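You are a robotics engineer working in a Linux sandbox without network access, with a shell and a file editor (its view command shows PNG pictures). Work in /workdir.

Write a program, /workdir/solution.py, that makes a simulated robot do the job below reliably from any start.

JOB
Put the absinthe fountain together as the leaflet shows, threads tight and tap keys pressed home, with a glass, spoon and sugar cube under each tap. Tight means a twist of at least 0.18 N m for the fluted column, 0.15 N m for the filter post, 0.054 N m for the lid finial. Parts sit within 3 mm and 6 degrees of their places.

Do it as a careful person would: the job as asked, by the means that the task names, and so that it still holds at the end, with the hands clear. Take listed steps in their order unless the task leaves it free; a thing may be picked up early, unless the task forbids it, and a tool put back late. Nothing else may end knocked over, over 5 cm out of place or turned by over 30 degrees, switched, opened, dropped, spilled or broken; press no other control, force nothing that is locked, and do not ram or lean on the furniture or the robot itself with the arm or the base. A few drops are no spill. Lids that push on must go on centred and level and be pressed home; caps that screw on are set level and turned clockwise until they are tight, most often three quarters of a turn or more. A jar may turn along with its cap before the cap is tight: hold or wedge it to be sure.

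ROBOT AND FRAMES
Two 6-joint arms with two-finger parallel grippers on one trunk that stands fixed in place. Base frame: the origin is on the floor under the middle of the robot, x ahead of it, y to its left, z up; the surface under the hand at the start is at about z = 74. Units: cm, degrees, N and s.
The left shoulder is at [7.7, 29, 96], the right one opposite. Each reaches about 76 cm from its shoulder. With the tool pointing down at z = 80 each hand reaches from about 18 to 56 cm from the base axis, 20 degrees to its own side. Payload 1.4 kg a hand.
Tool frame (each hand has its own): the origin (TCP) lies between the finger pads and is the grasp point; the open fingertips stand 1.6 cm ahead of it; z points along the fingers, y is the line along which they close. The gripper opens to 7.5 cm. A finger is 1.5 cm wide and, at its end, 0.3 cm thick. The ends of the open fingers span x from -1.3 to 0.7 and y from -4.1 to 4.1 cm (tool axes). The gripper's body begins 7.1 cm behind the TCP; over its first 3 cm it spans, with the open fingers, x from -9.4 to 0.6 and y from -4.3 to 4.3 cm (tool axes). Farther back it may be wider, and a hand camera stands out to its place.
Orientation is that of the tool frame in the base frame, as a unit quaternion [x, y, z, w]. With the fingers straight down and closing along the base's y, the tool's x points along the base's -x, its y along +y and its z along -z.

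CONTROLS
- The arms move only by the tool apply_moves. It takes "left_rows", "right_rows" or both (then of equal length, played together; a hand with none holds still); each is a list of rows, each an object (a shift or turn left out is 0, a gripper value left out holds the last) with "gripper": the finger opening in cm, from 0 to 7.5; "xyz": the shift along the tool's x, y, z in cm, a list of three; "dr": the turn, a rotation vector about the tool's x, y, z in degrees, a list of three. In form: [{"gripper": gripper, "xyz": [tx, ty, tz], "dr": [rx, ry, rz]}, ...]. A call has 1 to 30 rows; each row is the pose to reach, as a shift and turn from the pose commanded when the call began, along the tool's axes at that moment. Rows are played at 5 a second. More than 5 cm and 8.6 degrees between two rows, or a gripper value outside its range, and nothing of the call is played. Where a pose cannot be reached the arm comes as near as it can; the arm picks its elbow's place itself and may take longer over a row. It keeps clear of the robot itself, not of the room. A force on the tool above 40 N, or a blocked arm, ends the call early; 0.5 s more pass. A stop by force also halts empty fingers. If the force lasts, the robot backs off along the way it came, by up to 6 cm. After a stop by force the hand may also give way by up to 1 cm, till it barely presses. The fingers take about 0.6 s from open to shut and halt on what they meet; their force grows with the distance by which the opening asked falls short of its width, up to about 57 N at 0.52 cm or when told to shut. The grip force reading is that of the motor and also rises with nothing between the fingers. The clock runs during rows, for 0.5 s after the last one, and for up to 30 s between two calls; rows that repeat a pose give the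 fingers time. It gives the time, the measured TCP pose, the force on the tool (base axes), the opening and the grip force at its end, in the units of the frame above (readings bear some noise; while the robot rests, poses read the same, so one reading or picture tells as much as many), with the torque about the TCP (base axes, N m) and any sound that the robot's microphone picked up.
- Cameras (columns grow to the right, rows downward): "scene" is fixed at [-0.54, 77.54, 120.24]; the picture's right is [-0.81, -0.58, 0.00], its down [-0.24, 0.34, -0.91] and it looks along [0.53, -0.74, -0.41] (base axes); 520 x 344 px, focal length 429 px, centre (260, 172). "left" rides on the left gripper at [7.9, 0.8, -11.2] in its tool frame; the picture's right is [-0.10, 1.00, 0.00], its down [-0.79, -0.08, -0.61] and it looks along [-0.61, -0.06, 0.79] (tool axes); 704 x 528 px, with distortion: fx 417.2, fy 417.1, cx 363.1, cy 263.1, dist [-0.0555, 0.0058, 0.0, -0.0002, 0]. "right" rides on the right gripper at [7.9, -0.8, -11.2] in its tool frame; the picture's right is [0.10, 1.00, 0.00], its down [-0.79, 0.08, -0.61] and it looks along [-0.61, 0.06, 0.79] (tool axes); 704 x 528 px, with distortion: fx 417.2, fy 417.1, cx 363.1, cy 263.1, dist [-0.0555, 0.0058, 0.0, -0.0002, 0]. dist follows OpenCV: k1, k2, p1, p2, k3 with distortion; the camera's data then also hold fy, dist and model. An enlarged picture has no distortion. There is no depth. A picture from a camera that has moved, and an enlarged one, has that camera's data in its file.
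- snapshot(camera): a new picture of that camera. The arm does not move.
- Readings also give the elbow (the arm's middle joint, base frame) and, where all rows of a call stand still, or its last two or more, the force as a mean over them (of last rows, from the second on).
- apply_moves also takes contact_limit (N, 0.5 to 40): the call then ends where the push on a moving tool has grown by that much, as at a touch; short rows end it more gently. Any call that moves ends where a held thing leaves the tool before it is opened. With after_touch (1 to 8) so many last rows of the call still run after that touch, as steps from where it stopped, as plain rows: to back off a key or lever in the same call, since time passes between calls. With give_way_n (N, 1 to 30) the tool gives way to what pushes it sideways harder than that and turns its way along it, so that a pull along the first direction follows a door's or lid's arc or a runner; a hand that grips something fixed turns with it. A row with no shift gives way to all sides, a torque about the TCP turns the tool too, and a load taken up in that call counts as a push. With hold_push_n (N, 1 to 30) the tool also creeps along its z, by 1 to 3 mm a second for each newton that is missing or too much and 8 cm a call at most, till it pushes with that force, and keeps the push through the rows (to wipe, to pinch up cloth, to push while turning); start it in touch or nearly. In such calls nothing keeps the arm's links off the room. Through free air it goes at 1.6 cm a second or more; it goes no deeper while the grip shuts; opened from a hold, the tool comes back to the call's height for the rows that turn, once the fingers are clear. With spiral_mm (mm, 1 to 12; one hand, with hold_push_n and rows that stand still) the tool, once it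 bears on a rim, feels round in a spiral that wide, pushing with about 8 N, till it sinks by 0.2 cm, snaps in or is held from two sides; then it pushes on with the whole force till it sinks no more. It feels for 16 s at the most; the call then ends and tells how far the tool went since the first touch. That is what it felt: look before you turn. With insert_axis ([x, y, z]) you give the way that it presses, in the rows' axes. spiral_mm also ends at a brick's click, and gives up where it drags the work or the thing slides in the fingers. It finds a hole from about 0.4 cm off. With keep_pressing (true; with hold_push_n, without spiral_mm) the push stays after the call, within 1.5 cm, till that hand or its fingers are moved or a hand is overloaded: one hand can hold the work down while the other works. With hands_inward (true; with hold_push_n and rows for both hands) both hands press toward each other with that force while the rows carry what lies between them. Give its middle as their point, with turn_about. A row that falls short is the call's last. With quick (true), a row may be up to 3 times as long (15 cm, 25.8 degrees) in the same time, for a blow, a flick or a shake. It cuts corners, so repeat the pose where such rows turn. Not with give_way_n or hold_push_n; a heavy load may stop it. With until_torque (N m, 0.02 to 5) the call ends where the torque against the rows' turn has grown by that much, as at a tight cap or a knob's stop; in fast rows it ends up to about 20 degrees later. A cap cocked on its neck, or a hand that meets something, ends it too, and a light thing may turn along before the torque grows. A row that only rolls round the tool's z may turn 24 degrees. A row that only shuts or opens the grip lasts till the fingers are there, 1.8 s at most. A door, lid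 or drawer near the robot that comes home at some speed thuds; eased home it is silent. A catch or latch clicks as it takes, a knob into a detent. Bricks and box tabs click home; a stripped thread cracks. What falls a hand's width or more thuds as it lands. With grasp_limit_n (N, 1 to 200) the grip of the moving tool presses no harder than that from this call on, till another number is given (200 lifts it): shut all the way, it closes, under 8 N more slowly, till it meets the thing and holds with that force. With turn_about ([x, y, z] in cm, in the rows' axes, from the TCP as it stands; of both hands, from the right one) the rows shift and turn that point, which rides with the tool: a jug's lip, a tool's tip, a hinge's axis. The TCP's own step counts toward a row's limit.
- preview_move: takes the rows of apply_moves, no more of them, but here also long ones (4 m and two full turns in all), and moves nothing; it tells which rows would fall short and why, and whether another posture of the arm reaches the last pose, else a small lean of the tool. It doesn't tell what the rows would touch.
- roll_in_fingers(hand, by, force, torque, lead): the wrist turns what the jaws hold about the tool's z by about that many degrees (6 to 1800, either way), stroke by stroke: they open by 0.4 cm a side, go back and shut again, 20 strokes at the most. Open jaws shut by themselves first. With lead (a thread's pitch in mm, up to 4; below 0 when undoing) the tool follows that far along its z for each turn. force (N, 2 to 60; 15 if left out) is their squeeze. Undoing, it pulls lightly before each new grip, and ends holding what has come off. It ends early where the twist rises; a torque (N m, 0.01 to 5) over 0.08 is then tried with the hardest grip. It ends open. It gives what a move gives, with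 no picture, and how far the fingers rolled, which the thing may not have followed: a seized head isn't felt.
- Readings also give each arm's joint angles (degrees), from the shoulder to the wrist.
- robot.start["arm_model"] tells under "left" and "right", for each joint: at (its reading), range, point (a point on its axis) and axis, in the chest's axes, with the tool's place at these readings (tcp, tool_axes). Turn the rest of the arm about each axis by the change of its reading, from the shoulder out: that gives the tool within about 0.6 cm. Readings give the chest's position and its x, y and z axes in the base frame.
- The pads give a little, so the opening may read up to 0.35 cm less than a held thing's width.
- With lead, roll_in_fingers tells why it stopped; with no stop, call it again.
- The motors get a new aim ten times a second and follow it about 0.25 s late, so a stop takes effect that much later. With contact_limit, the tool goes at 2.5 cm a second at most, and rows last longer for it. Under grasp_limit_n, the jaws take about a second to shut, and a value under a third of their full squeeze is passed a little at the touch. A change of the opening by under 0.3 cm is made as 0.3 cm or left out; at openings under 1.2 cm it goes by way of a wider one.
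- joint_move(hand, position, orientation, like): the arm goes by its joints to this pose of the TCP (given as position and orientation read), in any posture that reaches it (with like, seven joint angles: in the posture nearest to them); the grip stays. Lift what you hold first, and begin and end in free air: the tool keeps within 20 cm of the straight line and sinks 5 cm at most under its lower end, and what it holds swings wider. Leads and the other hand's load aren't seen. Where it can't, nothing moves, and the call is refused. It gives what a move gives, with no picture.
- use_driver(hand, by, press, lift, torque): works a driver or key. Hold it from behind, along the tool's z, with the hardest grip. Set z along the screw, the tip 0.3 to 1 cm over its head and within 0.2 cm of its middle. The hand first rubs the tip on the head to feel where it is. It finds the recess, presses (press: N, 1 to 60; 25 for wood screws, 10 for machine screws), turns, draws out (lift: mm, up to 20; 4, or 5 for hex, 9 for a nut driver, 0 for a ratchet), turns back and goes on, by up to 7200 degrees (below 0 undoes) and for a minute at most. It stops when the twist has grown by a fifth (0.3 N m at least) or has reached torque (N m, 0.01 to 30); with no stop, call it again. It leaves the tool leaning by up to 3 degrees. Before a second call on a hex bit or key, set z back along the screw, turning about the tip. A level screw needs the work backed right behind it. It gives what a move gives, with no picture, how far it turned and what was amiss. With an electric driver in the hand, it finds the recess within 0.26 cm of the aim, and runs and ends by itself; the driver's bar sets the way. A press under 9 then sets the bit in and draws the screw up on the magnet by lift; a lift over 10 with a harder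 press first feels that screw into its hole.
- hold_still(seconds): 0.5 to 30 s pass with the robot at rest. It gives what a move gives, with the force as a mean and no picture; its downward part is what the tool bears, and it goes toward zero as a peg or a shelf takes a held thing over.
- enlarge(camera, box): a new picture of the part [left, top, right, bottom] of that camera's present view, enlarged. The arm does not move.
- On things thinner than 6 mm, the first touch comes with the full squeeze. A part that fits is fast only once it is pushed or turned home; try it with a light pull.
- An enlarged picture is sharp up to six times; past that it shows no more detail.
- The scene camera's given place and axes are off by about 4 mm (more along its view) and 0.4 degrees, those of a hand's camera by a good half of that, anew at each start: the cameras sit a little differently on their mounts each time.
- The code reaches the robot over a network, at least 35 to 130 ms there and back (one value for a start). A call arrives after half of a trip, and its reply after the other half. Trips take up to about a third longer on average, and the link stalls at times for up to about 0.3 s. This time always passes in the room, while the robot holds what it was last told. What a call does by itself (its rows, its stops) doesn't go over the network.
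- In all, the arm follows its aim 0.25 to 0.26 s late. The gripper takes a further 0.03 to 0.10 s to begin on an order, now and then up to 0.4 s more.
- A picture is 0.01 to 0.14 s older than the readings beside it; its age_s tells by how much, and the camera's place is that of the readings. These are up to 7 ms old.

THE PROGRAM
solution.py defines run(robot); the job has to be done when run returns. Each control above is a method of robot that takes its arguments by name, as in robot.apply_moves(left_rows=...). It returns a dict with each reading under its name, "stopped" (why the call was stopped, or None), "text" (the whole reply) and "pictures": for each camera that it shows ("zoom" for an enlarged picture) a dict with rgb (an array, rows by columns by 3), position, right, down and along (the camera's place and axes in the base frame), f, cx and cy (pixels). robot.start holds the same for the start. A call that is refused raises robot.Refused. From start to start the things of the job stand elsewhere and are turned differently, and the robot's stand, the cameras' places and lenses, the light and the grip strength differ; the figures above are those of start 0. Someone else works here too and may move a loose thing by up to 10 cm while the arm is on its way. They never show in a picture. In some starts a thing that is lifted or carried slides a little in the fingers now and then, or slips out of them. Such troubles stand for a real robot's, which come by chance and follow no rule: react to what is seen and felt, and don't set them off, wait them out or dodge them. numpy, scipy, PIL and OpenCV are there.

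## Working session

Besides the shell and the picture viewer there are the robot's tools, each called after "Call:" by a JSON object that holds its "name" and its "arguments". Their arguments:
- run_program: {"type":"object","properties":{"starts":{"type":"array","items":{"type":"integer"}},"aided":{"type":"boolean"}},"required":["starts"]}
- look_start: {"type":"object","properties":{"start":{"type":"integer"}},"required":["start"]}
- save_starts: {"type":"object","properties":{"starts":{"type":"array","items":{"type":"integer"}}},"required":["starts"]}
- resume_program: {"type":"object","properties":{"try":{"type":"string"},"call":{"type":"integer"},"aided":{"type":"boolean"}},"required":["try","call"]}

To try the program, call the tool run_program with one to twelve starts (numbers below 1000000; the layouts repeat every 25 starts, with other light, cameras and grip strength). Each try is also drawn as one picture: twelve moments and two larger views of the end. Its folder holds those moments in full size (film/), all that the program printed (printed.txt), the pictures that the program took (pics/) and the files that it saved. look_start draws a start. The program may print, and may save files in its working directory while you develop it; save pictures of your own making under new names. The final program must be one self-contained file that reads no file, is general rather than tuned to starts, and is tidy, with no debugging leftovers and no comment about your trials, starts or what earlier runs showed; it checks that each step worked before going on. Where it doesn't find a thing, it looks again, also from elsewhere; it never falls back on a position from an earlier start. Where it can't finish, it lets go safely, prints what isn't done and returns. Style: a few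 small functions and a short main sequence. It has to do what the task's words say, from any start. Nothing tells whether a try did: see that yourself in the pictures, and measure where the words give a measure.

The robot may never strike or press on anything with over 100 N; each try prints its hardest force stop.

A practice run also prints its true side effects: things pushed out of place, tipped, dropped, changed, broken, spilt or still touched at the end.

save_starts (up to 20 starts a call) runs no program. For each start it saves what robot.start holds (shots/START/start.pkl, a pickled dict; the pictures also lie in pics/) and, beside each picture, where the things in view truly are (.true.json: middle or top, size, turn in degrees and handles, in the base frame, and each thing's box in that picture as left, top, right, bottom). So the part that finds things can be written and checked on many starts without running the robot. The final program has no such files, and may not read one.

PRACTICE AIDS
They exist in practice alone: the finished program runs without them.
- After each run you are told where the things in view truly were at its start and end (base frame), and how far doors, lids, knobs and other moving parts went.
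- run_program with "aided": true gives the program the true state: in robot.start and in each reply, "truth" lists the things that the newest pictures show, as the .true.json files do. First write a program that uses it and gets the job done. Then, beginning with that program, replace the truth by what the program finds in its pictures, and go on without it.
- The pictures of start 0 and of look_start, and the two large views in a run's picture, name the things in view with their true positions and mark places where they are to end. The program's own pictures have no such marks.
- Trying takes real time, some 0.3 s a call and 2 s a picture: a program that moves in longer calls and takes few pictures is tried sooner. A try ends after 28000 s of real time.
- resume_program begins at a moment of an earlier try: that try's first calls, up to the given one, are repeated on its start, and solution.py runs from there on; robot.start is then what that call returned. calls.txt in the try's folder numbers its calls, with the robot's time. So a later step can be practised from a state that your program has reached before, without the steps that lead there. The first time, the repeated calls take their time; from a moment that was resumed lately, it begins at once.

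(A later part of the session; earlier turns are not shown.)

```bash
cd /workdir; cat src/k_plan.py src/r_job.py
```

```text
# ---------------------------------------------------------------- choosing grips

class Hold:
    """One way to hold a part: a tool pose in its axes, with the fingertips `depth` beyond that pose's origin.

    It serves for `use`: "fit" (up to the part's place), "move" (about the table) or "grab" (the same, but it
    may shift the part). The tool leaves it backward or `upward`. It may set the part down leaning by up to `tip`.
    A `short` grip can't keep a long part level.
    """

    def __init__(self, T, cost, depth, width, squeeze, spare=2.0, upward=False, tip=0, use="fit", short=False):
        self.pose = T @ pose((0.45 * depth - 0.22, 0, depth - 1.6))
        self.cost, self.width, self.squeeze, self.opening = cost, width, squeeze, min(WIDE, width + spare)
        self.upward, self.tip, self.use, self.short = upward, tip, use, short

    def fits(self, opening):
        """Whether fingers that have shut to that opening hold the part."""
        return abs(opening - self.width) < (1.6 if self.use == "grab" else 0.45) and opening > 0.2

    def away(self, T, distance=3.5):
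        """The tool's pose T, drawn back from the part."""
        return rise(distance) @ T if self.upward else rise(0.15 * distance) @ T @ rise(-distance)


PITCHES = (-60, -52, -44, -35, -25, -18, -10, 0, 8, 14, 18, 22, 26, 30, 33, 36, 38, 40, 42, 44, 46, 48, 51, 55, 60, 66, 74, 84,
           96, 108, 118)


def holds(point, pitches, *details, yaws=(0,), leans=(0,), roll=0, cost=0, **more):
    """Holds of a part at one point; pitches gives the least, the best and the greatest, leans turn round its x."""
    low, best, high = pitches
    return [Hold(pose(point, (aside, 0, 0)) @ aimed((0, 0, 0), yaw, pitch, roll),
                 cost + abs(pitch - best) / 50 + abs(wrap(yaw, 90)) / 80 + abs(aside) / 15, *details, **more)
            for pitch in PITCHES if low <= pitch <= high for yaw in yaws for aside in leans]


def grabs(height):
    """Holds of any small part from any side, in the axes of the table under it."""
    return [Hold(aimed(height * UP, yaw, pitch), 3 - pitch / 50, 0.5, 2.4, 8, use="grab")
            for pitch in PITCHES[15:25] for yaw in range(0, 360, 15)]


HOLDS = {
    "foot": holds((0, 0, 2.05), (33, 55, 84), 0.6, 2.6, 25),
    "column": holds((0, 0, 10.5), (0, 44, 60), 0.9, 2.8, 30, short=True)
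    + holds((0, 0, 13.5), (14, 44, 66), 0.8, 0.76, 40, cost=4, short=True)
    + holds((0, 0, 8.2), (0, 22, 36), 0.9, 2.3, 45, 1.6, cost=1.5),
    "knop": holds((0, 0, 1.15), (36, 55, 84), 0.6, 3.2, 15) + holds((0, 0, 0.8), (0, 18, 26), 0.6, 3.2, 15, cost=1),
    "crosspiece": holds((0, 0, 2.4), (33, 55, 84), 0.7, 3.4, 40, 1.6, yaws=(0, 18, -18, 33, -33))
    + holds((3.4, 0, 2.05), (60, 74, 96), 0.7, 0.76, 50, 1.3, yaws=[180], leans=(20, -20, 38, -38, 52, -52), use="move")
    + holds((3.4, 0, 2.05), (74, 84, 84), 0.7, 0.76, 50, 1.3, yaws=[180], leans=(135, -135), cost=-5, use="move"),
    "gasket": holds((0, 0, 0.5), (36, 51, 84), 0.3, 3.6, 6),
    "bowl": holds((0, 4.3, 8.4), (14, 36, 51), 1.0, 0.5, 25, 1.8, True, yaws=(0, 180)),
    "post": holds((0, 0, 7.2), (44, 51, 66), 0.5, 2.6, 30, 1.2, True, short=True)
    + holds((0, 0, 7.7), (36, 46, 46), 0.35, 2.6, 30, 1.0, True, cost=1, short=True)
    + holds((0, 0, 6.9), (-60, 22, 26), 0.6, 2.6, 30, 1.3, use="move")
    + holds((0, 0, 6.9), (0, 0, 51), 0.6, 2.6, 30, 1.3, roll=180, use="move"),
    "lid": holds((0, 0, 3.1), (30, 42, 74), 0.6, 1.8, 35, tip=6),
    "finial": holds((0, 0, 0.7), (-25, 14, 40), 0.6, 2.2, 20, 1.6) + grabs(1.2),
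    "key": holds((0, 0, 2.25), (-25, 0, 18), 0.35, 2.3, 30, 1.6, yaws=[90]) + grabs(1.05),
    "saucer": holds((0, 0, 1.6), (33, 40, 74), 0.6, 5.8, 15, 1.4, tip=4),
    "glass": holds((0, 0, 7.5), (14, 22, 40), 1.2, 5.9, 12),
    "spoon": holds((8.2, 0, 0.1), (36, 51, 66), 0.7, 1.2, 20, yaws=[180])
    + holds((9, 0, 0.1), (60, 60, 84), 0.7, 1.3, 20, upward=True, yaws=[180], leans=(0, 12, -12), cost=0.4)
    + holds((8.2, 0, 0.1), (74, 96, 118), 0.7, 1.2, 20, 1.3, leans=(0, 12, -12), use="move")
    + holds((5.7, 0, 0.1), (66, 96, 118), 0.7, 1.0, 20, 1.2, leans=(0, 12, -12, 20, -20), cost=1, use="move")
    + holds((0, 0, 0.1), (55, 84, 108), 0.7, 3.3, 20, 1.2, yaws=(0, 180), leans=(0, 10, -10), cost=2, use="move")
    + holds((8.2, 0, 0.1), (74, 96, 118), 0.7, 1.2, 20, 1.3, leans=(34, -34), cost=9, use="move")
    + holds((6.5, 0, 0.1), (55, 84, 96), 0.15, 1.1, 20, 1.3, yaws=(0, 180), cost=4, use="move"),
    "sugar": holds((-0.2, 0, 1.3), (14, 38, 74), 0.35, 1.6, 6, 1.6, tip=18) + grabs(1.2),
}
# The turns about their axes that leave things the same; the others are round.
PERIODS = {"crosspiece": 180, "key": 180, "sugar": 90, "spoon": 360}
# The tilts at which parts may be put down on the table, if not just upright.
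RESTS = {"post": (0, 91), "column": (0, 90), "crosspiece": (0, 90), "finial": (103,), "key": (104,)}
Move = collections.namedtuple("Move", "merit thing arm hold grip place pose")


class Place:
    """A pose for a part in the axes of a base (None: the table); entry is the height at which the two first meet."""

    def __init__(self, base, seat, entry=0.0):
        self.base, self.seat, self.entry = base, seat, entry

    @property
    def pose(self):
        return self.seat if self.base is None else self.base.pose @ self.seat


def over_table(T, opening):
    """Tool poses, raised a little where the fingertips would meet the table."""
    tips = np.array([(x, y * opening / 2, 1.6, 1) for x in (0.75, -0.3) for y in (1, -1)])
    out = T.copy()
    out[..., 2, 3] += np.clip(TABLE + 0.1 - (T[..., 2, :] @ tips.T).min(-1), 0, 0.3)
    return out


def best_pose(space, hold, poses, costs, opening, lift):
    """At which of some tool poses it is best to be, to draw back and to lift, as (merit, index); None if at none."""
    poses = over_table(poses, opening)
    q = space.arm.postures(np.array([poses, hold.away(poses), rise(lift) @ poses]))
    slack, best = space.arm.slack(q).min(0), None
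    bounds = 0.7 * np.log((2 + np.clip(slack, 0, 23)) / 25) - 0.004 * abs(q[0, :, 4] - 90) - costs
    for i in sorted(np.flatnonzero(slack > 1), key=lambda i: -bounds[i]):
        room = 1.2
        for posture, width in zip(q[:, i], (opening, opening, hold.width)):
            if room > 0.2 and (best is None or bounds[i] + np.log(room / 1.2) > best[0]):
                room = min(room, space.room(posture, [width]))
        if room > 0.2 and (best is None or bounds[i] + np.log(room / 1.2) > best[0]):
            best = bounds[i] + np.log(room / 1.2), i
    return best


def leaning(shape, hold, angle):
    """A held part, leaning by that angle with the tool and with its lowest point as low as before."""
    T = pose(turn=hold.pose[:3, 1] * angle)
    return rise(-apply(T, shape.cloud)[:, 2].min()) @ T if angle else T


def ground(shape, T):
    """The table under the middle of a thing at T, turned as the thing is."""
    return pose((*apply(T, shape.middle)[:2], TABLE), (0, 0, heading(T[:3, 2 if lean(T) > 30 else 0])))


def whim(thing):
    """Some chance in the choices for a thing, so that what went wrong isn't tried the same way again."""
    return RNG.normal(0, 0.2 * min(thing.mishaps, 3))


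def ways(spaces, thing, T, choices, lift=2.0, putting=False):
    """For each (arm, hold) that can take or put a thing at about T: the merit, and the thing's pose in T's axes."""
    out, spins = {}, np.array([spin(turn) for turn in range(0, 360, PERIODS.get(thing.kind, 8))])
    for arm, hold in choices:
        if hold.short and lean(T) > 30:
            continue
        turns = (inv(T) @ ground(thing.shape, T))[None] if hold.use == "grab" else spins
        tips = [0, -0.5, -1, 0.5, 1] if putting and hold.tip else [0]
        poses = np.concatenate([turns @ leaning(thing.shape, hold, tip * hold.tip) for tip in tips])
        best = best_pose(spaces[arm], hold, T @ poses @ hold.pose, (hold.cost + np.repeat(np.abs(tips), len(turns))) / 2,
                         hold.width + 0.9 if putting else hold.opening, lift)
        if best:
            out[arm, hold] = best[0] + whim(thing), poses[best[1]]
    return out


def free_places(world, thing):
    """Places where a thing can be put down for a while: on the table, not behind the plinth; a spoon on a glass or its rest."""
    others = np.concatenate([apply(t.pose, t.shape.cloud) for t in world.things if t is not thing])
    tree, spots, places = cKDTree(others[:, :2]), table_grid(AREA, 2, 0).reshape(-1, 3), []
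    if thing.kind == "spoon":
        glasses = [t for t in world.things if t.kind == "glass" and t not in [u.parent for u in world.things if u is not thing]]
        places = [Place(glass, thing.place.seat @ spin(turn)) for glass in glasses for turn in range(0, 360, 15)]
        places += [Place(None, t.home) for t in world.things if t.kind == "spoon"]
        taken = np.r_[others, apply(thing.pose, [(9, 0, 0)])]
        return [p for p in places if np.linalg.norm(taken - apply(p.pose, (9, 0, 0)), axis=1).min() > 3]
    beside, before, _ = apply(inv(world.plinth.pose), spots).T
    spots = spots[(world.top.gap(spots) < 0) & (before > 4 - abs(beside)) & (np.linalg.norm(spots - thing.position, axis=1) > 5)]
    reach = np.min([abs(np.linalg.norm((spots - arm.origin[:3, 3])[:, :2], axis=1) - 42) for arm in world.arms], 0)
    worth = np.minimum(tree.query(spots[:, :2])[0], 6) - 0.15 * reach - 0.05 * abs(spots[:, 1])
    for _ in range(14 if thing.kind in RESTS else 24):
        spot = spots[np.argmax(worth)]
        worth[np.linalg.norm(spots - spot, axis=1) < 6] = -99
        places += [Place(None, pose(spot, (0, 0, yaw)) @ rest_pose(thing.kind, tilt)) for tilt in RESTS.get(thing.kind, [0])
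                   for yaw in range(0, 360 if tilt else PERIODS.get(thing.kind, 1), 30)]
    return [p for p in places if tree.query(apply(p.seat, thing.shape.cloud[::5])[:, :2])[0].min() > 2]


def lift_of(thing):
    """How far a thing has to be lifted to be free."""
    return thing.place.entry + 0.6 if thing.parent is thing.place.base else 2.2 if thing.kind in ("column", "gasket") else 1.3


def spaces_for(world, touching, ignoring=()):
    return {arm: Space(arm, touching=touching, postures=(), ignoring=ignoring) for arm in world.arms}


def plan_move(world, thing, direct=True, ignoring=()):
    """The first move on a thing's best way to its place, with up to two stops (or at least one) for a new grip."""
    goal, spaces = thing.place, spaces_for(world, [thing], ignoring)
    choices = list(itertools.product(world.arms, HOLDS[thing.kind]))
    start = ways(spaces_for(world, [thing, thing.parent], ignoring), thing, thing.pose, choices, lift_of(thing))
    end = ways(spaces_for(world, [thing, goal.base], ignoring), thing, goal.pose,
               [key for key in choices if key[1].use == "fit"], goal.entry + 0.5, True)
    onward, moves = {key: (value, goal, X) for key, (value, X) in end.items()}, []
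    for count in range(3):
        moves += [Move(start[key][0] + value, thing, *key, start[key][1] @ key[1].pose, place, X @ inv(start[key][1]))
                  for key, (value, place, X) in onward.items() if key in start and (direct or count)]
        if count == 2 or not start or any(move.merit > (-3, -8)[count] for move in moves):
            return max(moves, key=lambda move: move.merit, default=None)
        later = dict(sorted(onward.items(), key=lambda x: -x[1][0])[:24])
        worth = {stop: max((value + later[key][0] - 1.5 for key, (value, _) in ways(spaces, thing, stop.pose, later).items()),
                           default=-99) for stop in free_places(world, thing)}
        wanted, onward = sorted(start, key=lambda key: -start[key][0])[:24], {}
        wanted += [key for key in choices if key[1].use != "grab" and key not in wanted and count == 0]
        for stop in [stop for stop in sorted(worth, key=worth.get, reverse=True)[:24] if worth[stop] > -99]:
            for key, (value, X) in ways(spaces, thing, stop.pose, wanted, putting=True).items():
                if key not in onward or value + worth[stop] > onward[key][0]:
                    onward[key] = value + worth[stop], stop, X


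def next_move(world, thing, direct=True):
    """The next move of a thing toward its place or, if another part is on it or in the way, of that part."""
    for load in world.things:
        if load.parent is thing:
            return next_move(world, load, False)
    move, others = plan_move(world, thing, direct), [t for t in world.loose if t is not thing]
    if move is None or move.merit < -7:
        free = plan_move(world, thing, direct, others)
        if free and others and (move is None or free.merit > move.merit + 2):
            tools = [thing.pose @ free.grip, free.place.pose @ free.pose @ free.grip]
            tree = cKDTree(np.concatenate([apply(X, shape.cloud) for T in tools for near in (T, free.hold.away(T))
                                           for shape, X in free.arm.bodywork(free.arm.solve(near))]))
            move = plan_move(world, min(others, key=lambda t: tree.query(points_of(t))[0].min()), False) or move
    if move is None:
        raise Blocked(f"found no way to move the {thing.kind}")
    return move


def shut_off(world, thing):
    """Whether the parts that come before a thing will make it hard to reach."""
    earlier = world.loose[:world.loose.index(thing)]
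    was = [(t.parent, t.local) for t in earlier]
    for t in earlier:
        t.parent, t.local = t.place.base, t.place.seat
    spaces = spaces_for(world, [thing], [t for t in world.loose if t not in earlier + [thing]])
    found = ways(spaces, thing, thing.pose, itertools.product(world.arms, HOLDS[thing.kind]))
    for t, (parent, local) in zip(earlier, was):
        t.parent, t.local = parent, local
    return bool(earlier) and all(value + hold.cost / 2 < -1.2 for (_, hold), (value, _) in found.items())


def watch(world, worker, subjects, point, tools):
    """Takes the other arm out of the way of some tool poses, to where it sees a point on the subjects from aside of the first."""
    arm, postures = worker.other, [q for q in map(worker.solve, tools) if q is not None]
    space, ahead = Space(arm, postures=postures), unit(point - (tools[0] @ worker.camera.local)[:3, 3])
    solids = [(t.shape, t.pose) for t in world.things if t not in subjects] + worker.bodywork(postures[0])

    def worth(T):
        q = arm.solve(T)
        if q is None or space.room(q) < 4:
            return 0
        seen, ray = sight(arm.camera, T @ arm.camera.local, point + 0.3 * UP, solids)
        return seen * (0.1 + norm(np.cross(ray, ahead))) * (0.6 + 0.4 * norm(ray[:2]))

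    rated = sorted(((worth(T), T) for T in lookouts(arm, point, (12, 25, 40), (26, 34, 42))), key=lambda x: -x[0])
    if rated and worth(arm.tool.pose) > 0.85 * rated[0][0]:
        return
    for tried, T in enumerate([T for value, T in rated[:1] + rated[:40:5] if value > 0.3]):
        with contextlib.suppress(Failed):
            if tried or Space(arm).room(arm.solve(T)) < 3.5:
                world.park(arm if tried > 1 else worker)
            return arm.travel(T, 0)
    world.park(arm)


# ---------------------------------------------------------------- the job

# The leaflet's steps: the part, what it goes on, its height on that, and how far above that the two first meet.
LEAFLET = [("foot", "plinth", 1.6, 3.4), ("column", "plinth", 3.8, 1.2), ("knop", "column", 10.8, 6.8),
           ("crosspiece", "column", 12.4, 5.2), ("gasket", "column", 15.4, 2.2), ("bowl", "column", 15.9, 1.7),
           ("post", "column", 16.3, 1.3), ("lid", "bowl", 8.4, 0.6), ("finial", "lid", 3.4, 1.0),
           ("key", "crosspiece", 1.8, 1.2), ("saucer", "plinth", 1.1, 0.5), ("glass", "saucer", 0.3, 1.1),
           ("spoon", "glass", 10.5, 0.0), ("sugar", "spoon", 0.2, 0.0)]
SETTING = ("saucer", "glass", "spoon", "sugar")
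# Spoons lie across the plinth. The crosspiece is set ahead by the little that tightening the post drags it.
YAWS = {"spoon": 90, "crosspiece": 0.8}


def find_things(world):
    """Finds all the things, and makes sure of the parts that were not clear."""
    world.wake()
    with world.aloft():
        take_stock(world, world.survey())
        for thing in world.things[1:]:
            if thing.kind in HOLDS and thing.doubtful and not is_there(world, thing):
                find_again(world, thing)


def assign_places(world):
    """Gives each part its place, and lists the parts in the leaflet's order; of a pair, the left or the farther one first."""
    def all_of(kind):
        return sorted((t for t in world.things if t.kind == kind), key=lambda t: -t.position[0 if kind == "spoon" else 1])

    for kind, base, height, entry in LEAFLET:
        parts, bases = all_of(kind), all_of(base)
        offsets = (TAP, -TAP) if len(parts) > len(bases) else (0, 0)
        for part, base, offset in zip(parts, bases * 2, offsets):
            part.home, part.place = part.pose, Place(base, pose((offset, 0, height), (0, 0, YAWS.get(kind, 0))), entry)
            world.loose.append(part)
    world.parts = list(world.loose)


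def in_place(part, share):
    """Whether a part is at its place, within a share of the 3 mm and 6 degrees allowed.

    What a pin guides gets more room; the crosspiece gets less, as its turn shifts the taps.
    """
    T = inv(part.place.pose) @ part.pose
    yaw = wrap(heading(T[:3, 0]), PERIODS.get(part.kind, 0.1)) * (2.5 if part.kind == "crosspiece" else 1)
    aside, above = norm(T[:2, 3]) / (1 if part.kind in SETTING else 2.5), T[2, 3] - 1.5 * CATCH.get(part.kind, 0)
    return part.parent is part.place.base and max(aside / 0.3, above / 0.4, np.hypot(lean(T), yaw) / 6) < share


def centre(world, place):
    """Shifts a place halfway from its base's middle to the spot under the tap, so that small errors don't add up."""
    T = inv(world.plinth.pose) @ place.base.pose
    x, _, z = apply(T, place.seat[2, 3] * UP)
    place.seat[:2, 3] = np.clip(apply(inv(T), (np.copysign(TAP, x), 0, z))[:2] / 2, -0.12, 0.12)


def fetch(world, part):
    """One move toward having a part at a place from which it can be taken later."""
    move = next_move(world, part, False)
    carry(world, move)
    return move.thing is part


def mount(world, part):
    """One step toward having a part at its place and fastened. Gives whether it is so."""
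    if not in_place(part, min(0.55 + 0.05 * part.steps, 0.9) if part.steps < 13 else 3):
        if part.kind in PERCHED:
            centre(world, part.place)
        carry(world, next_move(world, part))
        return False
    if part.kind == "post" and part.mishaps < 4:
        square_up(world, next(t for t in world.parts if t.kind == "crosspiece"))
    if part.kind in THREADS:
        screw(world, part)
    if part.kind == "key":
        press_home(world, part)
    return True


def free_hands(world, onward=False):
    """Puts down what the hands hold (onward: where it was to go, if they can), and takes them clear."""
    for arm in world.arms:
        thing = arm.held
        if thing and not (onward and get_rid(world, arm, [arm.move.place]) or get_rid(world, arm, free_places(world, thing))):
            raise Failed(f"found no room for the {thing.kind}")
        if arm.hold:
            draw_back(arm, arm.hold.opening)


def note_drop(arm):
    """The held thing has left the fingers: it has slid down to its seat, or lies on the table."""
    thing, place, arm.held = arm.held, arm.held.place, None
    if norm(apply(inv(place.pose), thing.position)[:2]) < 2:
        thing.put(place.base, place.seat, LOOSE * (2, 2, 1, 0.5, 0.5, 6))
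    else:
        thing.put(None, ground(thing.shape, thing.pose), LOOSE)


def let_go(arm):
    """Opens the empty fingers, and draws them back if there is room behind them."""
    behind = arm.solve(arm.hold.away(arm.tool.pose))
    if behind is not None and Space(arm, touching=arm.world.parts).room(behind) > 0.3:
        return draw_back(arm, arm.hold.opening)
    arm.grip(arm.hold.opening)
    arm.hold = None


def recover(world, mishap):
    """Makes good a step that went wrong, and what goes wrong in doing so."""
    lost = []
    for _ in range(4):
        print("Trouble:", mishap)
        thing = getattr(mishap, "thing", None)
        lost += [thing] * (thing not in lost + [None, world.plinth])
        try:
            for arm in world.arms:
                if thing and arm.held is thing:
                    note_drop(arm)
                if arm.hold and not arm.held:
                    let_go(arm)
            shifted = not has_stayed(world, world.plinth)
            if shifted:
                find_again(world, world.plinth)
            free_hands(world, shifted)
            while lost:
                find_again(world, lost[0])
                del lost[0]
            return
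        except Failed as another:
            mishap = another
    raise mishap


def attempt(world, step, part):
    """Takes one step for a part, and makes good what goes wrong. Gives what the step tells."""
    part.steps += 1
    if part.steps > 16:
        raise Failed(f"gave up on the {part.kind}")
    try:
        return step(world, part)
    except Failed as mishap:
        part.mishaps += 1
        recover(world, mishap)


def clear_ways(world):
    """Moves the parts that the rising fountain would shut off."""
    for part in world.parts:
        for _ in range(4):
            if not shut_off(world, part) or attempt(world, fetch, part):
                break


def review(world):
    """Looks at the table setting from several sides, and finds again what isn't seen there."""
    for sugar in world.parts[-2:]:
        stack = [part for part in world.parts if part.kind in SETTING and part in lineage(sugar)]
        focus = np.concatenate([points_of(part) for part in stack])
        for part in stack:
            unsettle(part)
        looks = [world.look([camera], stack, focus) for camera in world.circle_round(stack[1:], stack[1].centre, 2)]
        for part in stack:
            if looks and max(scores[part] for scores in looks) < SEEN:
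                recover(world, Lost(part, f"the {part.kind} is not at its place"))


def assemble(world):
    """Mounts the parts in order. Those of the table setting that are seen to have shifted are set again."""
    while world.loose:
        if attempt(world, mount, world.loose[0]):
            del world.loose[0]
        if not world.loose:
            review(world)
        world.loose = [part for part in world.parts if part in world.loose
                       or part.kind in SETTING and not in_place(part, min(0.7 + 0.04 * part.steps, 0.95) if part.steps < 13 else 3)]


def run(robot):
    world = World(robot)
    try:
        find_things(world)
        assign_places(world)
        clear_ways(world)
        assemble(world)
        amiss = ", ".join(part.kind for part in world.parts if part.kind in SETTING and not in_place(part, 1))
        print(f"Not quite at its place: {amiss}" if amiss else "The fountain is ready.")
    except (Failed, robot.Refused) as reason:
        print(f"Stopped: {reason}. Not done:", ", ".join(part.kind for part in world.loose) or "all of it")
    for finish in (free_hands, World.stand_back):
        with contextlib.suppress(Failed, robot.Refused):
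            finish(world)
```

```bash
cd /workdir; cat src/m_hands.py
```

```text
# ---------------------------------------------------------------- picking and placing

# How far above their seats the threads and tapers catch.
CATCH = {"column": 0.5, "post": 0.6, "finial": 0.4, "key": 0.5}
# Parts that nothing guides to their places.
PERCHED = ("glass", "spoon", "sugar")
TAP = 10  # from the column


def unsettle(base):
    """Allows for the shift of a base that lies loose, after work on it."""
    if base.kind in ("crosspiece", "lid", "saucer", "glass", "spoon"):
        base.loosen([0.2, 0.2, 1.5, 0.08, 0.08, 0.02] if base.kind != "crosspiece" else [0.1, 0.1, 2.5, 0, 0, 0])


def inspect(world, cameras, thing):
    """Measures a thing and what it stands on; gives how well it fitted."""
    return world.look(cameras, [t for t in (thing.parent, thing) if t in world.things], points_of(thing))[thing]


def confirm(world, arm, thing):
    """Measures a thing from both hands, and makes sure that it is there."""
    if inspect(world, [arm.camera, arm.other.camera], thing) < SEEN:
        raise Lost(thing, f"the {thing.kind} is not where it should be")


def reach_for(world, arm, thing, hold, grip):
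    """Puts the open fingers round a thing. The tool follows what is seen of its place and heading."""
    planned, under = thing.pose @ grip, ground(thing.shape, thing.pose)

    def target():
        T = ground(thing.shape, thing.pose) @ inv(under) @ planned
        return over_table(moved(T, apply(thing.pose, grip[:3, 3])), hold.opening)

    arm.approach(hold.away(planned), hold.opening)
    if thing.parent is None:
        thing.loosen([0, 0, 2, 0.15, 0.15, 0])
    confirm(world, arm, thing)
    arm.hold = hold
    arm.settle(hold.away(target(), 2), near=0.2, tries=3)
    inspect(world, [arm.camera], thing)
    arm.settle(target(), near=0.12, tries=3)


def draw_back(arm, opening, pressing=True):
    """Opens the fingers, and takes them away from what they are round."""
    hold, arm.hold, arm.held = arm.hold, None, None
    if pressing:
        arm.follow([arm.tool.angles])
    arm.grip(opening)
    arm.glide(hold.away(arm.tool.pose), 0.7)


def pick(world, move):
    """Takes a thing and lifts it."""
    thing, arm, hold, lift = move.thing, move.arm, move.hold, lift_of(move.thing)
    reach_for(world, arm, thing, hold, move.grip)
    if points_of(thing)[:, 2].max() < TABLE + 0.5:  # so flat a thing is only caught by fingertips on the table
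        arm.slide(rise(-0.25) @ arm.tool.pose, 0.2)
    with contextlib.suppress(Lost):  # the thing may swing round as the fingers shut
        arm.grip(0, hold.squeeze)
    arm.grip(0, rows=1)
    if not hold.fits(arm.opening):
        raise Lost(thing, f"missed the {thing.kind}")
    thing.hand_over(arm.tool)
    thing.loosen([1.5, 1.5, 2, 0.08, 0.15, 0.08])
    arm.held, arm.move = thing, move
    arm.glide(rise(lift) @ arm.tool.pose, 0.5)
    if hold.use != "grab":
        inspect(world, [arm.camera], thing)


def offset(place, seat, thing):
    """How far a thing is from its seat, in the place's axes."""
    return apply(inv(place.pose), thing.position) - seat[:3, 3]


def height_over(place, seat, thing):
    return offset(place, seat, thing)[2]


def stage(world, arm, place, seat):
    """Takes the held thing to where it has most room, a little above its place.

    What goes near a glass is checked for a slide in the fingers before the way gets narrow.
    """
    for whole in (False, True) if arm.held.kind in PERCHED else (True,):
        space = Space(arm, postures=())
        poses = [place.pose @ rise(place.entry + height) @ seat @ inv(arm.held.local) for height in (0.5, 1, 1.5, 2)]
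        arm.approach(max(poses, key=lambda T: space.room(arm.solve(T)) if arm.slack(arm.postures(T)) > 3 else -9), None, whole)
        if not whole:
            inspect(world, [arm.camera], arm.held)


def align(world, arm, place, seat, height, near):
    """Brings the held thing to that height over its seat."""
    thing, base, cameras = arm.held, place.base, [arm.camera, arm.other.camera, world.scene]
    subjects = lineage(base)[1 if thing.kind == "sugar" else 0::-1] + [thing]
    radius = 3.3 if thing.kind in PERCHED else np.clip(thing.shape.cloud[:, 1].max(), 1.6, 5)
    for _ in range(5):
        top = height_over(place, seat, thing) + 1.8
        focus = apply(place.pose, np.r_[circle(radius, top, n=12), circle(radius, place.entry - 1.5, n=12)])
        scores = world.look(cameras, subjects, focus)
        if scores[base] < 0.5 and world.scene in cameras:
            if not has_stayed(world, world.plinth):
                raise Lost(world.plinth, "the fountain has been moved")
            if scores[base] < SEEN and base.kind in SETTING:
                confirm(world, arm, base)
        if scores[thing] < SEEN + 0.05 * (not thing.shape.clear):
            thing.loosen([6, 6, 6, 0.4, 0.1, 0.4])
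            continue
        above, cameras = place.pose @ rise(height) @ seat, cameras[:2]
        miss = apply(inv(above), thing.position)
        if norm(miss[:2]) < near and abs(miss[2]) < 0.2 and norm(turn_of(inv(above) @ thing.pose)) < 1.2:
            return
        arm.settle(above @ inv(thing.local), thing.local[:3, 3], near * 0.7)


def lower(arm, place, seat, height, push=0, step=0.25):
    """Lowers the held thing to that height over its seat; gives the height that it got to."""
    arm.slide(place.pose @ rise(height) @ seat @ inv(arm.held.local), step, push)
    *aside, height = offset(place, seat, arm.held)
    if norm(aside) > 1.2:
        arm.slide(rise(place.entry + 1 - height) @ arm.tool.pose, 0.4)
        raise Lost(place.base, f"the {arm.held.kind} has been drawn aside")
    return height


def feel_round(arm, place, seat, radius):
    """Slides the held thing in a spiral over what it rests on, pressing lightly."""
    t = np.linspace(0, 1, 29)[1:]
    height, turns = height_over(place, seat, arm.held) - 0.3, 6 * np.pi * t ** 0.8
    path = [arm.solve(place.pose @ pose((r * np.cos(a), r * np.sin(a), height)) @ seat @ inv(arm.held.local))
            for r, a in zip(radius * np.minimum(0.3 + t, 5 - 5 * t), turns)]
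    arm.follow([q for q in path if q is not None])


def thread_on(arm, place, seat):
    """Lowers the held thing onto its pin or into its recess, feeling for the way if need be. Gives whether it is down."""
    stop = CATCH.get(arm.held.kind, 0)
    first, inside = max(place.entry - 0.7, stop - 0.15), max(place.entry - 0.35, stop + 0.2)
    down = stop + 0.2, stop + 0.2, stop + 0.2 if stop else np.clip(0.42 * place.entry, 0.2, 0.8)
    for radius in (0.3, 0.55, None):
        if lower(arm, place, seat, first) < inside:
            if any(lower(arm, place, seat, stop, push, 0.4) < height for push, height in zip((0.7, 2, 4), down)):
                return True
        if radius:
            feel_round(arm, place, seat, radius)
    return False


def perch(arm, place, seat):
    """Brings the held thing down to a hair above its seat, anew from above while it ends up aside. Gives whether it is there."""
    aim = hair = 0.06 * UP
    for near in (0.07, 0.07, 0.08, 0.09, 0.1, 0.12):
        arm.slide(place.pose @ pose(aim) @ seat @ inv(arm.held.local), 0.15)
        miss = offset(place, seat, arm.held) - hair
        if norm(miss[:2]) < near and miss[2] < 0.13:
            return True
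        aim = np.clip(aim - 0.5 * miss, -0.2, 0.2)
        arm.slide(rise(0.4) @ arm.tool.pose, 0.2)
    return False


def insert(world, arm, place, seat):
    """Threads the held thing onto its place, or sets it on it; seat is its pose in the place's axes."""
    thing, entry = arm.held, place.entry
    stage(world, arm, place, seat)
    thing.loosen([2, 2, 2, 0.15, 0.1, 0.15])
    unsettle(place.base)
    for _ in range(4):
        align(world, arm, place, seat, entry + (0.5 if entry == 0 else 0.35), 0.1 if thing.kind in PERCHED else 0.07)
        if (perch if thing.kind in PERCHED else thread_on)(arm, place, seat):
            return
        arm.glide(place.pose @ rise(entry + 0.4) @ seat @ inv(thing.local), 0.4)
        thing.loosen([1, 1, 1, 0.08, 0.06, 0.08])
    raise Failed(f"the {thing.kind} does not go in")


def set_down(arm, T):
    """Sets the held thing down on the table, at that pose."""
    goal = T @ inv(arm.held.local)
    arm.approach(rise(2) @ goal)
    arm.settle(rise(2) @ goal, near=0.15, tries=2)
    arm.slide(rise(-0.15) @ goal, 0.2)


def deliver(world, arm, place, seat):
    """Puts the held thing at a place, lets go of it and sees where it has come to rest."""
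    thing, hold, base = arm.held, arm.hold, place.base
    if base is None:
        set_down(arm, place.pose @ seat)
        thing.put(None, place.seat, spread_of(thing.kind, place.seat) * (1, 1, 1, 0.5, 0.5, 1))
    else:
        insert(world, arm, place, seat)
        thing.put(base, place.seat @ rise(CATCH.get(thing.kind, 0)), [1.2, 1.2, 3, 0.15, 0.15, 0.15])
        unsettle(base)
    draw_back(arm, min(WIDE, arm.opening + 0.9), base is None or thing.kind not in PERCHED[1:])
    if hold.use == "grab":
        raise Lost(thing, f"the {thing.kind} may have rolled")
    confirm(world, arm, thing)


def attend(world, move):
    """Has the other hand watch the place that a move leads to."""
    thing, place = move.thing, move.place
    start, goal = thing.pose @ move.grip, place.pose @ move.pose @ move.grip
    tools = [rise(place.entry) @ goal, rise(place.entry + 2) @ goal, goal, start, rise(lift_of(thing)) @ start]
    watch(world, move.arm, [thing, place.base], apply(place.pose, place.entry * UP), tools + [move.hold.away(T) for T in tools])


def carry(world, move):
    """Makes one planned move."""
    attend(world, move)
    pick(world, move)
    deliver(world, move.arm, move.place, move.pose)


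def get_rid(world, arm, places):
    """Puts the held thing at the best of some places that its grip allows. Gives whether there was one."""
    thing, hold = arm.held, arm.hold
    spaces = spaces_for(world, [thing] + [place.base for place in places])
    spaces[arm].load = spaces[arm].load[:0]
    options = [(value, place, X @ hold.pose @ inv(arm.move.grip)) for place in places
               for value, X in ways(spaces, thing, place.pose, [(arm, hold)], place.entry + 0.5, True).values()]
    if options:
        _, place, X = max(options, key=lambda option: option[0])
        arm.move = arm.move._replace(place=place, pose=X)
        attend(world, arm.move)
        deliver(world, arm, place, X)
    return bool(options)


# ---------------------------------------------------------------- screwing and pressing

# Each thread's pitch, the twist at which to stop, the squeeze that bears it, and the push on the part.
# The push on the finial keeps the lid from turning with it.
THREADS = {"column": (0.125, 0.3, 52, 1), "post": (0.125, 0.18, 36, 1), "finial": (0.1, 0.08, 35, 12)}


def plan_strokes(world, thing):
    """The arm, the hold and the widest free arc of headings (clockwise) for turning a part on its thread."""
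    spaces, turns, plans = spaces_for(world, [thing, thing.place.base]), np.arange(360, -360, -6), []
    spins = np.array([spin(turn) for turn in turns[:60]])
    for arm, hold in itertools.product(world.arms, [h for h in HOLDS[thing.kind] if h.use == "fit" and h.width > 2]):
        poses = thing.place.pose @ spins @ hold.pose
        q = arm.postures(np.array([poses, rise(1.2) @ poses, hold.away(rise(1) @ poses)]))
        free = [slack > 4 and spaces[arm].room(posture, [hold.width + 0.8]) > 0.3
                for posture, slack in zip(q[0], arm.slack(q[:2]).min(0))]
        for ok, run in itertools.groupby(range(120), lambda i: free[i % 60]):
            run = list(run)
            cut = max(0, len(run) - 23) // 2
            arc = turns[run[cut:len(run) - cut]]
            if ok and len(arc) > 3 and arm.slack(q[2, run[len(run) // 2] % 60]) > 2:
                plans.append((np.log(len(arc)) + 0.02 * cut - hold.cost / 2 + whim(thing), arm, hold, arc))
    if not plans:
        raise Failed(f"can't reach the {thing.kind} to turn it")
    return max(plans, key=lambda plan: plan[0])[1:]


def arc_path(arm, thing, arc):
    path = [arm.solve(thing.pose @ spin(turn) @ arm.hold.pose) for turn in arc]
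    if any(q is None for q in path):
        raise Failed(f"can't reach the {thing.kind} to turn it")
    return path


def stroke(arm, thing, arc, step, pitch, torque, squeeze, push):
    """Turns a part through an arc, or till it resists, and comes back with open fingers. Gives whether it resisted."""
    path, end, resists = arc_path(arm, thing, arc), len(arc) - 1, False
    ahead = arc_path(arm, thing, np.arange(arc[-1], arc[0], step)[::-1])
    arm.follow(path[:1], push, 0, True, grasp_limit_n=squeeze)
    if not arm.hold.fits(arm.opening):
        raise Failed(f"missed the {thing.kind}")
    try:
        arm.follow(ahead + path[-1:] * 2, [push] * len(ahead) + [0, 0], until_torque=torque)
    except Resisted:
        end, resists = np.argmin(np.linalg.norm(path - arm.tool.angles, axis=1)), True
    arm.follow(path[end::-1] + path[:1], 0, arm.hold.width + 0.8, True)
    arm.trim(path[0])
    gap = height_over(thing.place, np.eye(4), thing)
    thing.local = rise(-np.clip(gap, 0, pitch * (arc[0] - arc[end]) / 360)) @ thing.local
    return resists


def screw(world, thing):
    """Turns a part till it has gone all the way down and twice resists with more than the twist that makes it tight.

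    The upper parts go slowly at the end, so that they don't take the crosspiece round with them.
    """
    (pitch, torque, squeeze, push), place, gentle = THREADS[thing.kind], thing.place, thing.kind != "column"
    arm, hold, arc = plan_strokes(world, thing)
    tools = [thing.pose @ spin(turn) @ hold.pose for turn in np.roll(np.linspace(arc[0], arc[-1], 5), 3)]
    watch(world, arm, [thing, place.base], thing.position, tools + [hold.away(T) for T in tools])
    reach_for(world, arm, thing, hold, spin(arc[len(arc) // 2]) @ hold.pose)
    arm.follow(arc_path(arm, thing, arc[len(arc) // 2::-1]), 0, hold.width + 0.8, True)
    gap, stops = height_over(place, np.eye(4), thing), 0
    for _ in range(int(2.5 * CATCH[thing.kind] / pitch) + 5):
        count, step = 1 + (299 if gap > 0.05 else 120) // (arc[0] - arc[-1]), 3 if gentle and gap < 0.22 else 6
        resists = any(stroke(arm, thing, arc, step, pitch, torque, squeeze, push) for _ in range(count))
        thing.put(place.base, rise(height_over(place, np.eye(4), thing)) @ place.seat, [0.3, 0.3, 0, 0.03, 0.03, 0.1])
        unsettle(place.base)
        inspect(world, [arm.other.camera, arm.camera], thing)
        before, gap = gap, height_over(place, np.eye(4), thing)
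        stops = (stops + resists) * (gap < 0.25)
        if stops > 1 or resists and stops and stroke(arm, thing, arc[:5], 1 if gentle else 6, pitch, torque, squeeze, push):
            arm.follow(arc_path(arm, thing, arc[:len(arc) // 2 + 1]))
            return draw_back(arm, arm.opening)
        if before - gap < 0.4 * pitch:
            squeeze, push = min(1.15 * squeeze, 60), min(1.15 * push, 16)
    raise Failed(f"the {thing.kind} does not come tight")


def reach_round(world, thing, choices):
    """Puts a hand round a mounted part in the best of some holds, while the other one watches. Gives the arm."""
    options = ways(spaces_for(world, [thing, thing.parent]), thing, thing.pose, itertools.product(world.arms, choices), 0)
    if not options:
        raise Failed(f"can't reach the {thing.kind}")
    (arm, hold), (_, X) = max(options.items(), key=lambda option: option[1][0])
    tool = thing.pose @ X @ hold.pose
    watch(world, arm, [thing, thing.parent], tool[:3, 3], [tool, hold.away(tool)])
    reach_for(world, arm, thing, hold, X @ hold.pose)
    return arm


TAP_HOLDS = holds((TAP, 0, 2.5), (0, 36, 66), 0.5, 1.7, 12, yaws=range(150, 211, 15))


def skew(world, crosspiece, spread):
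    """How far the crosspiece is seen to be turned from its place."""
    crosspiece.loosen([0, 0, spread, 0, 0, 0])
    inspect(world, world.cameras, crosspiece)
    return wrap(heading((inv(crosspiece.place.pose) @ crosspiece.pose)[:3, 0]), 180)


def square_up(world, crosspiece):
    """Turns the crosspiece back by one of its taps, if work on the parts above has taken it round."""
    if abs(skew(world, crosspiece, 4)) < 1.5:
        return
    arm = reach_round(world, crosspiece, TAP_HOLDS)
    arm.grip(0, arm.hold.squeeze)
    for _ in range(4):
        turn = skew(world, crosspiece, 1.5)
        if abs(turn) < 0.7:
            break
        arm.glide(crosspiece.pose @ spin(-turn) @ inv(crosspiece.pose) @ arm.tool.pose, 0.25)
        crosspiece.local = crosspiece.local @ spin(-turn)
    draw_back(arm, arm.hold.opening)


# A key goes home when it is squeezed together with the spout under it.
PINCHES = [Hold(aimed(0.7 * UP, yaw, 0, roll), 0, 0.7, 4.7, 36, 2.4) for yaw in range(0, 180, 10) for roll in (90, -90)]


def press_home(world, key):
    """Presses a key into its tap, till it snaps in or the fingers tell that it is all the way down."""
    arm = reach_round(world, key, PINCHES)
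    if not any("snap" in arm.grip(0, squeeze, rows=6)["text"] or 4.3 < arm.opening < 4.6 for squeeze in (arm.hold.squeeze, 60)):
        raise Failed("the key does not go home")
    draw_back(arm, arm.hold.opening)
    key.put(key.parent, key.place.seat, [0.3, 0.3, 3, 0.03, 0.03, 0.15])
    confirm(world, arm, key)
```

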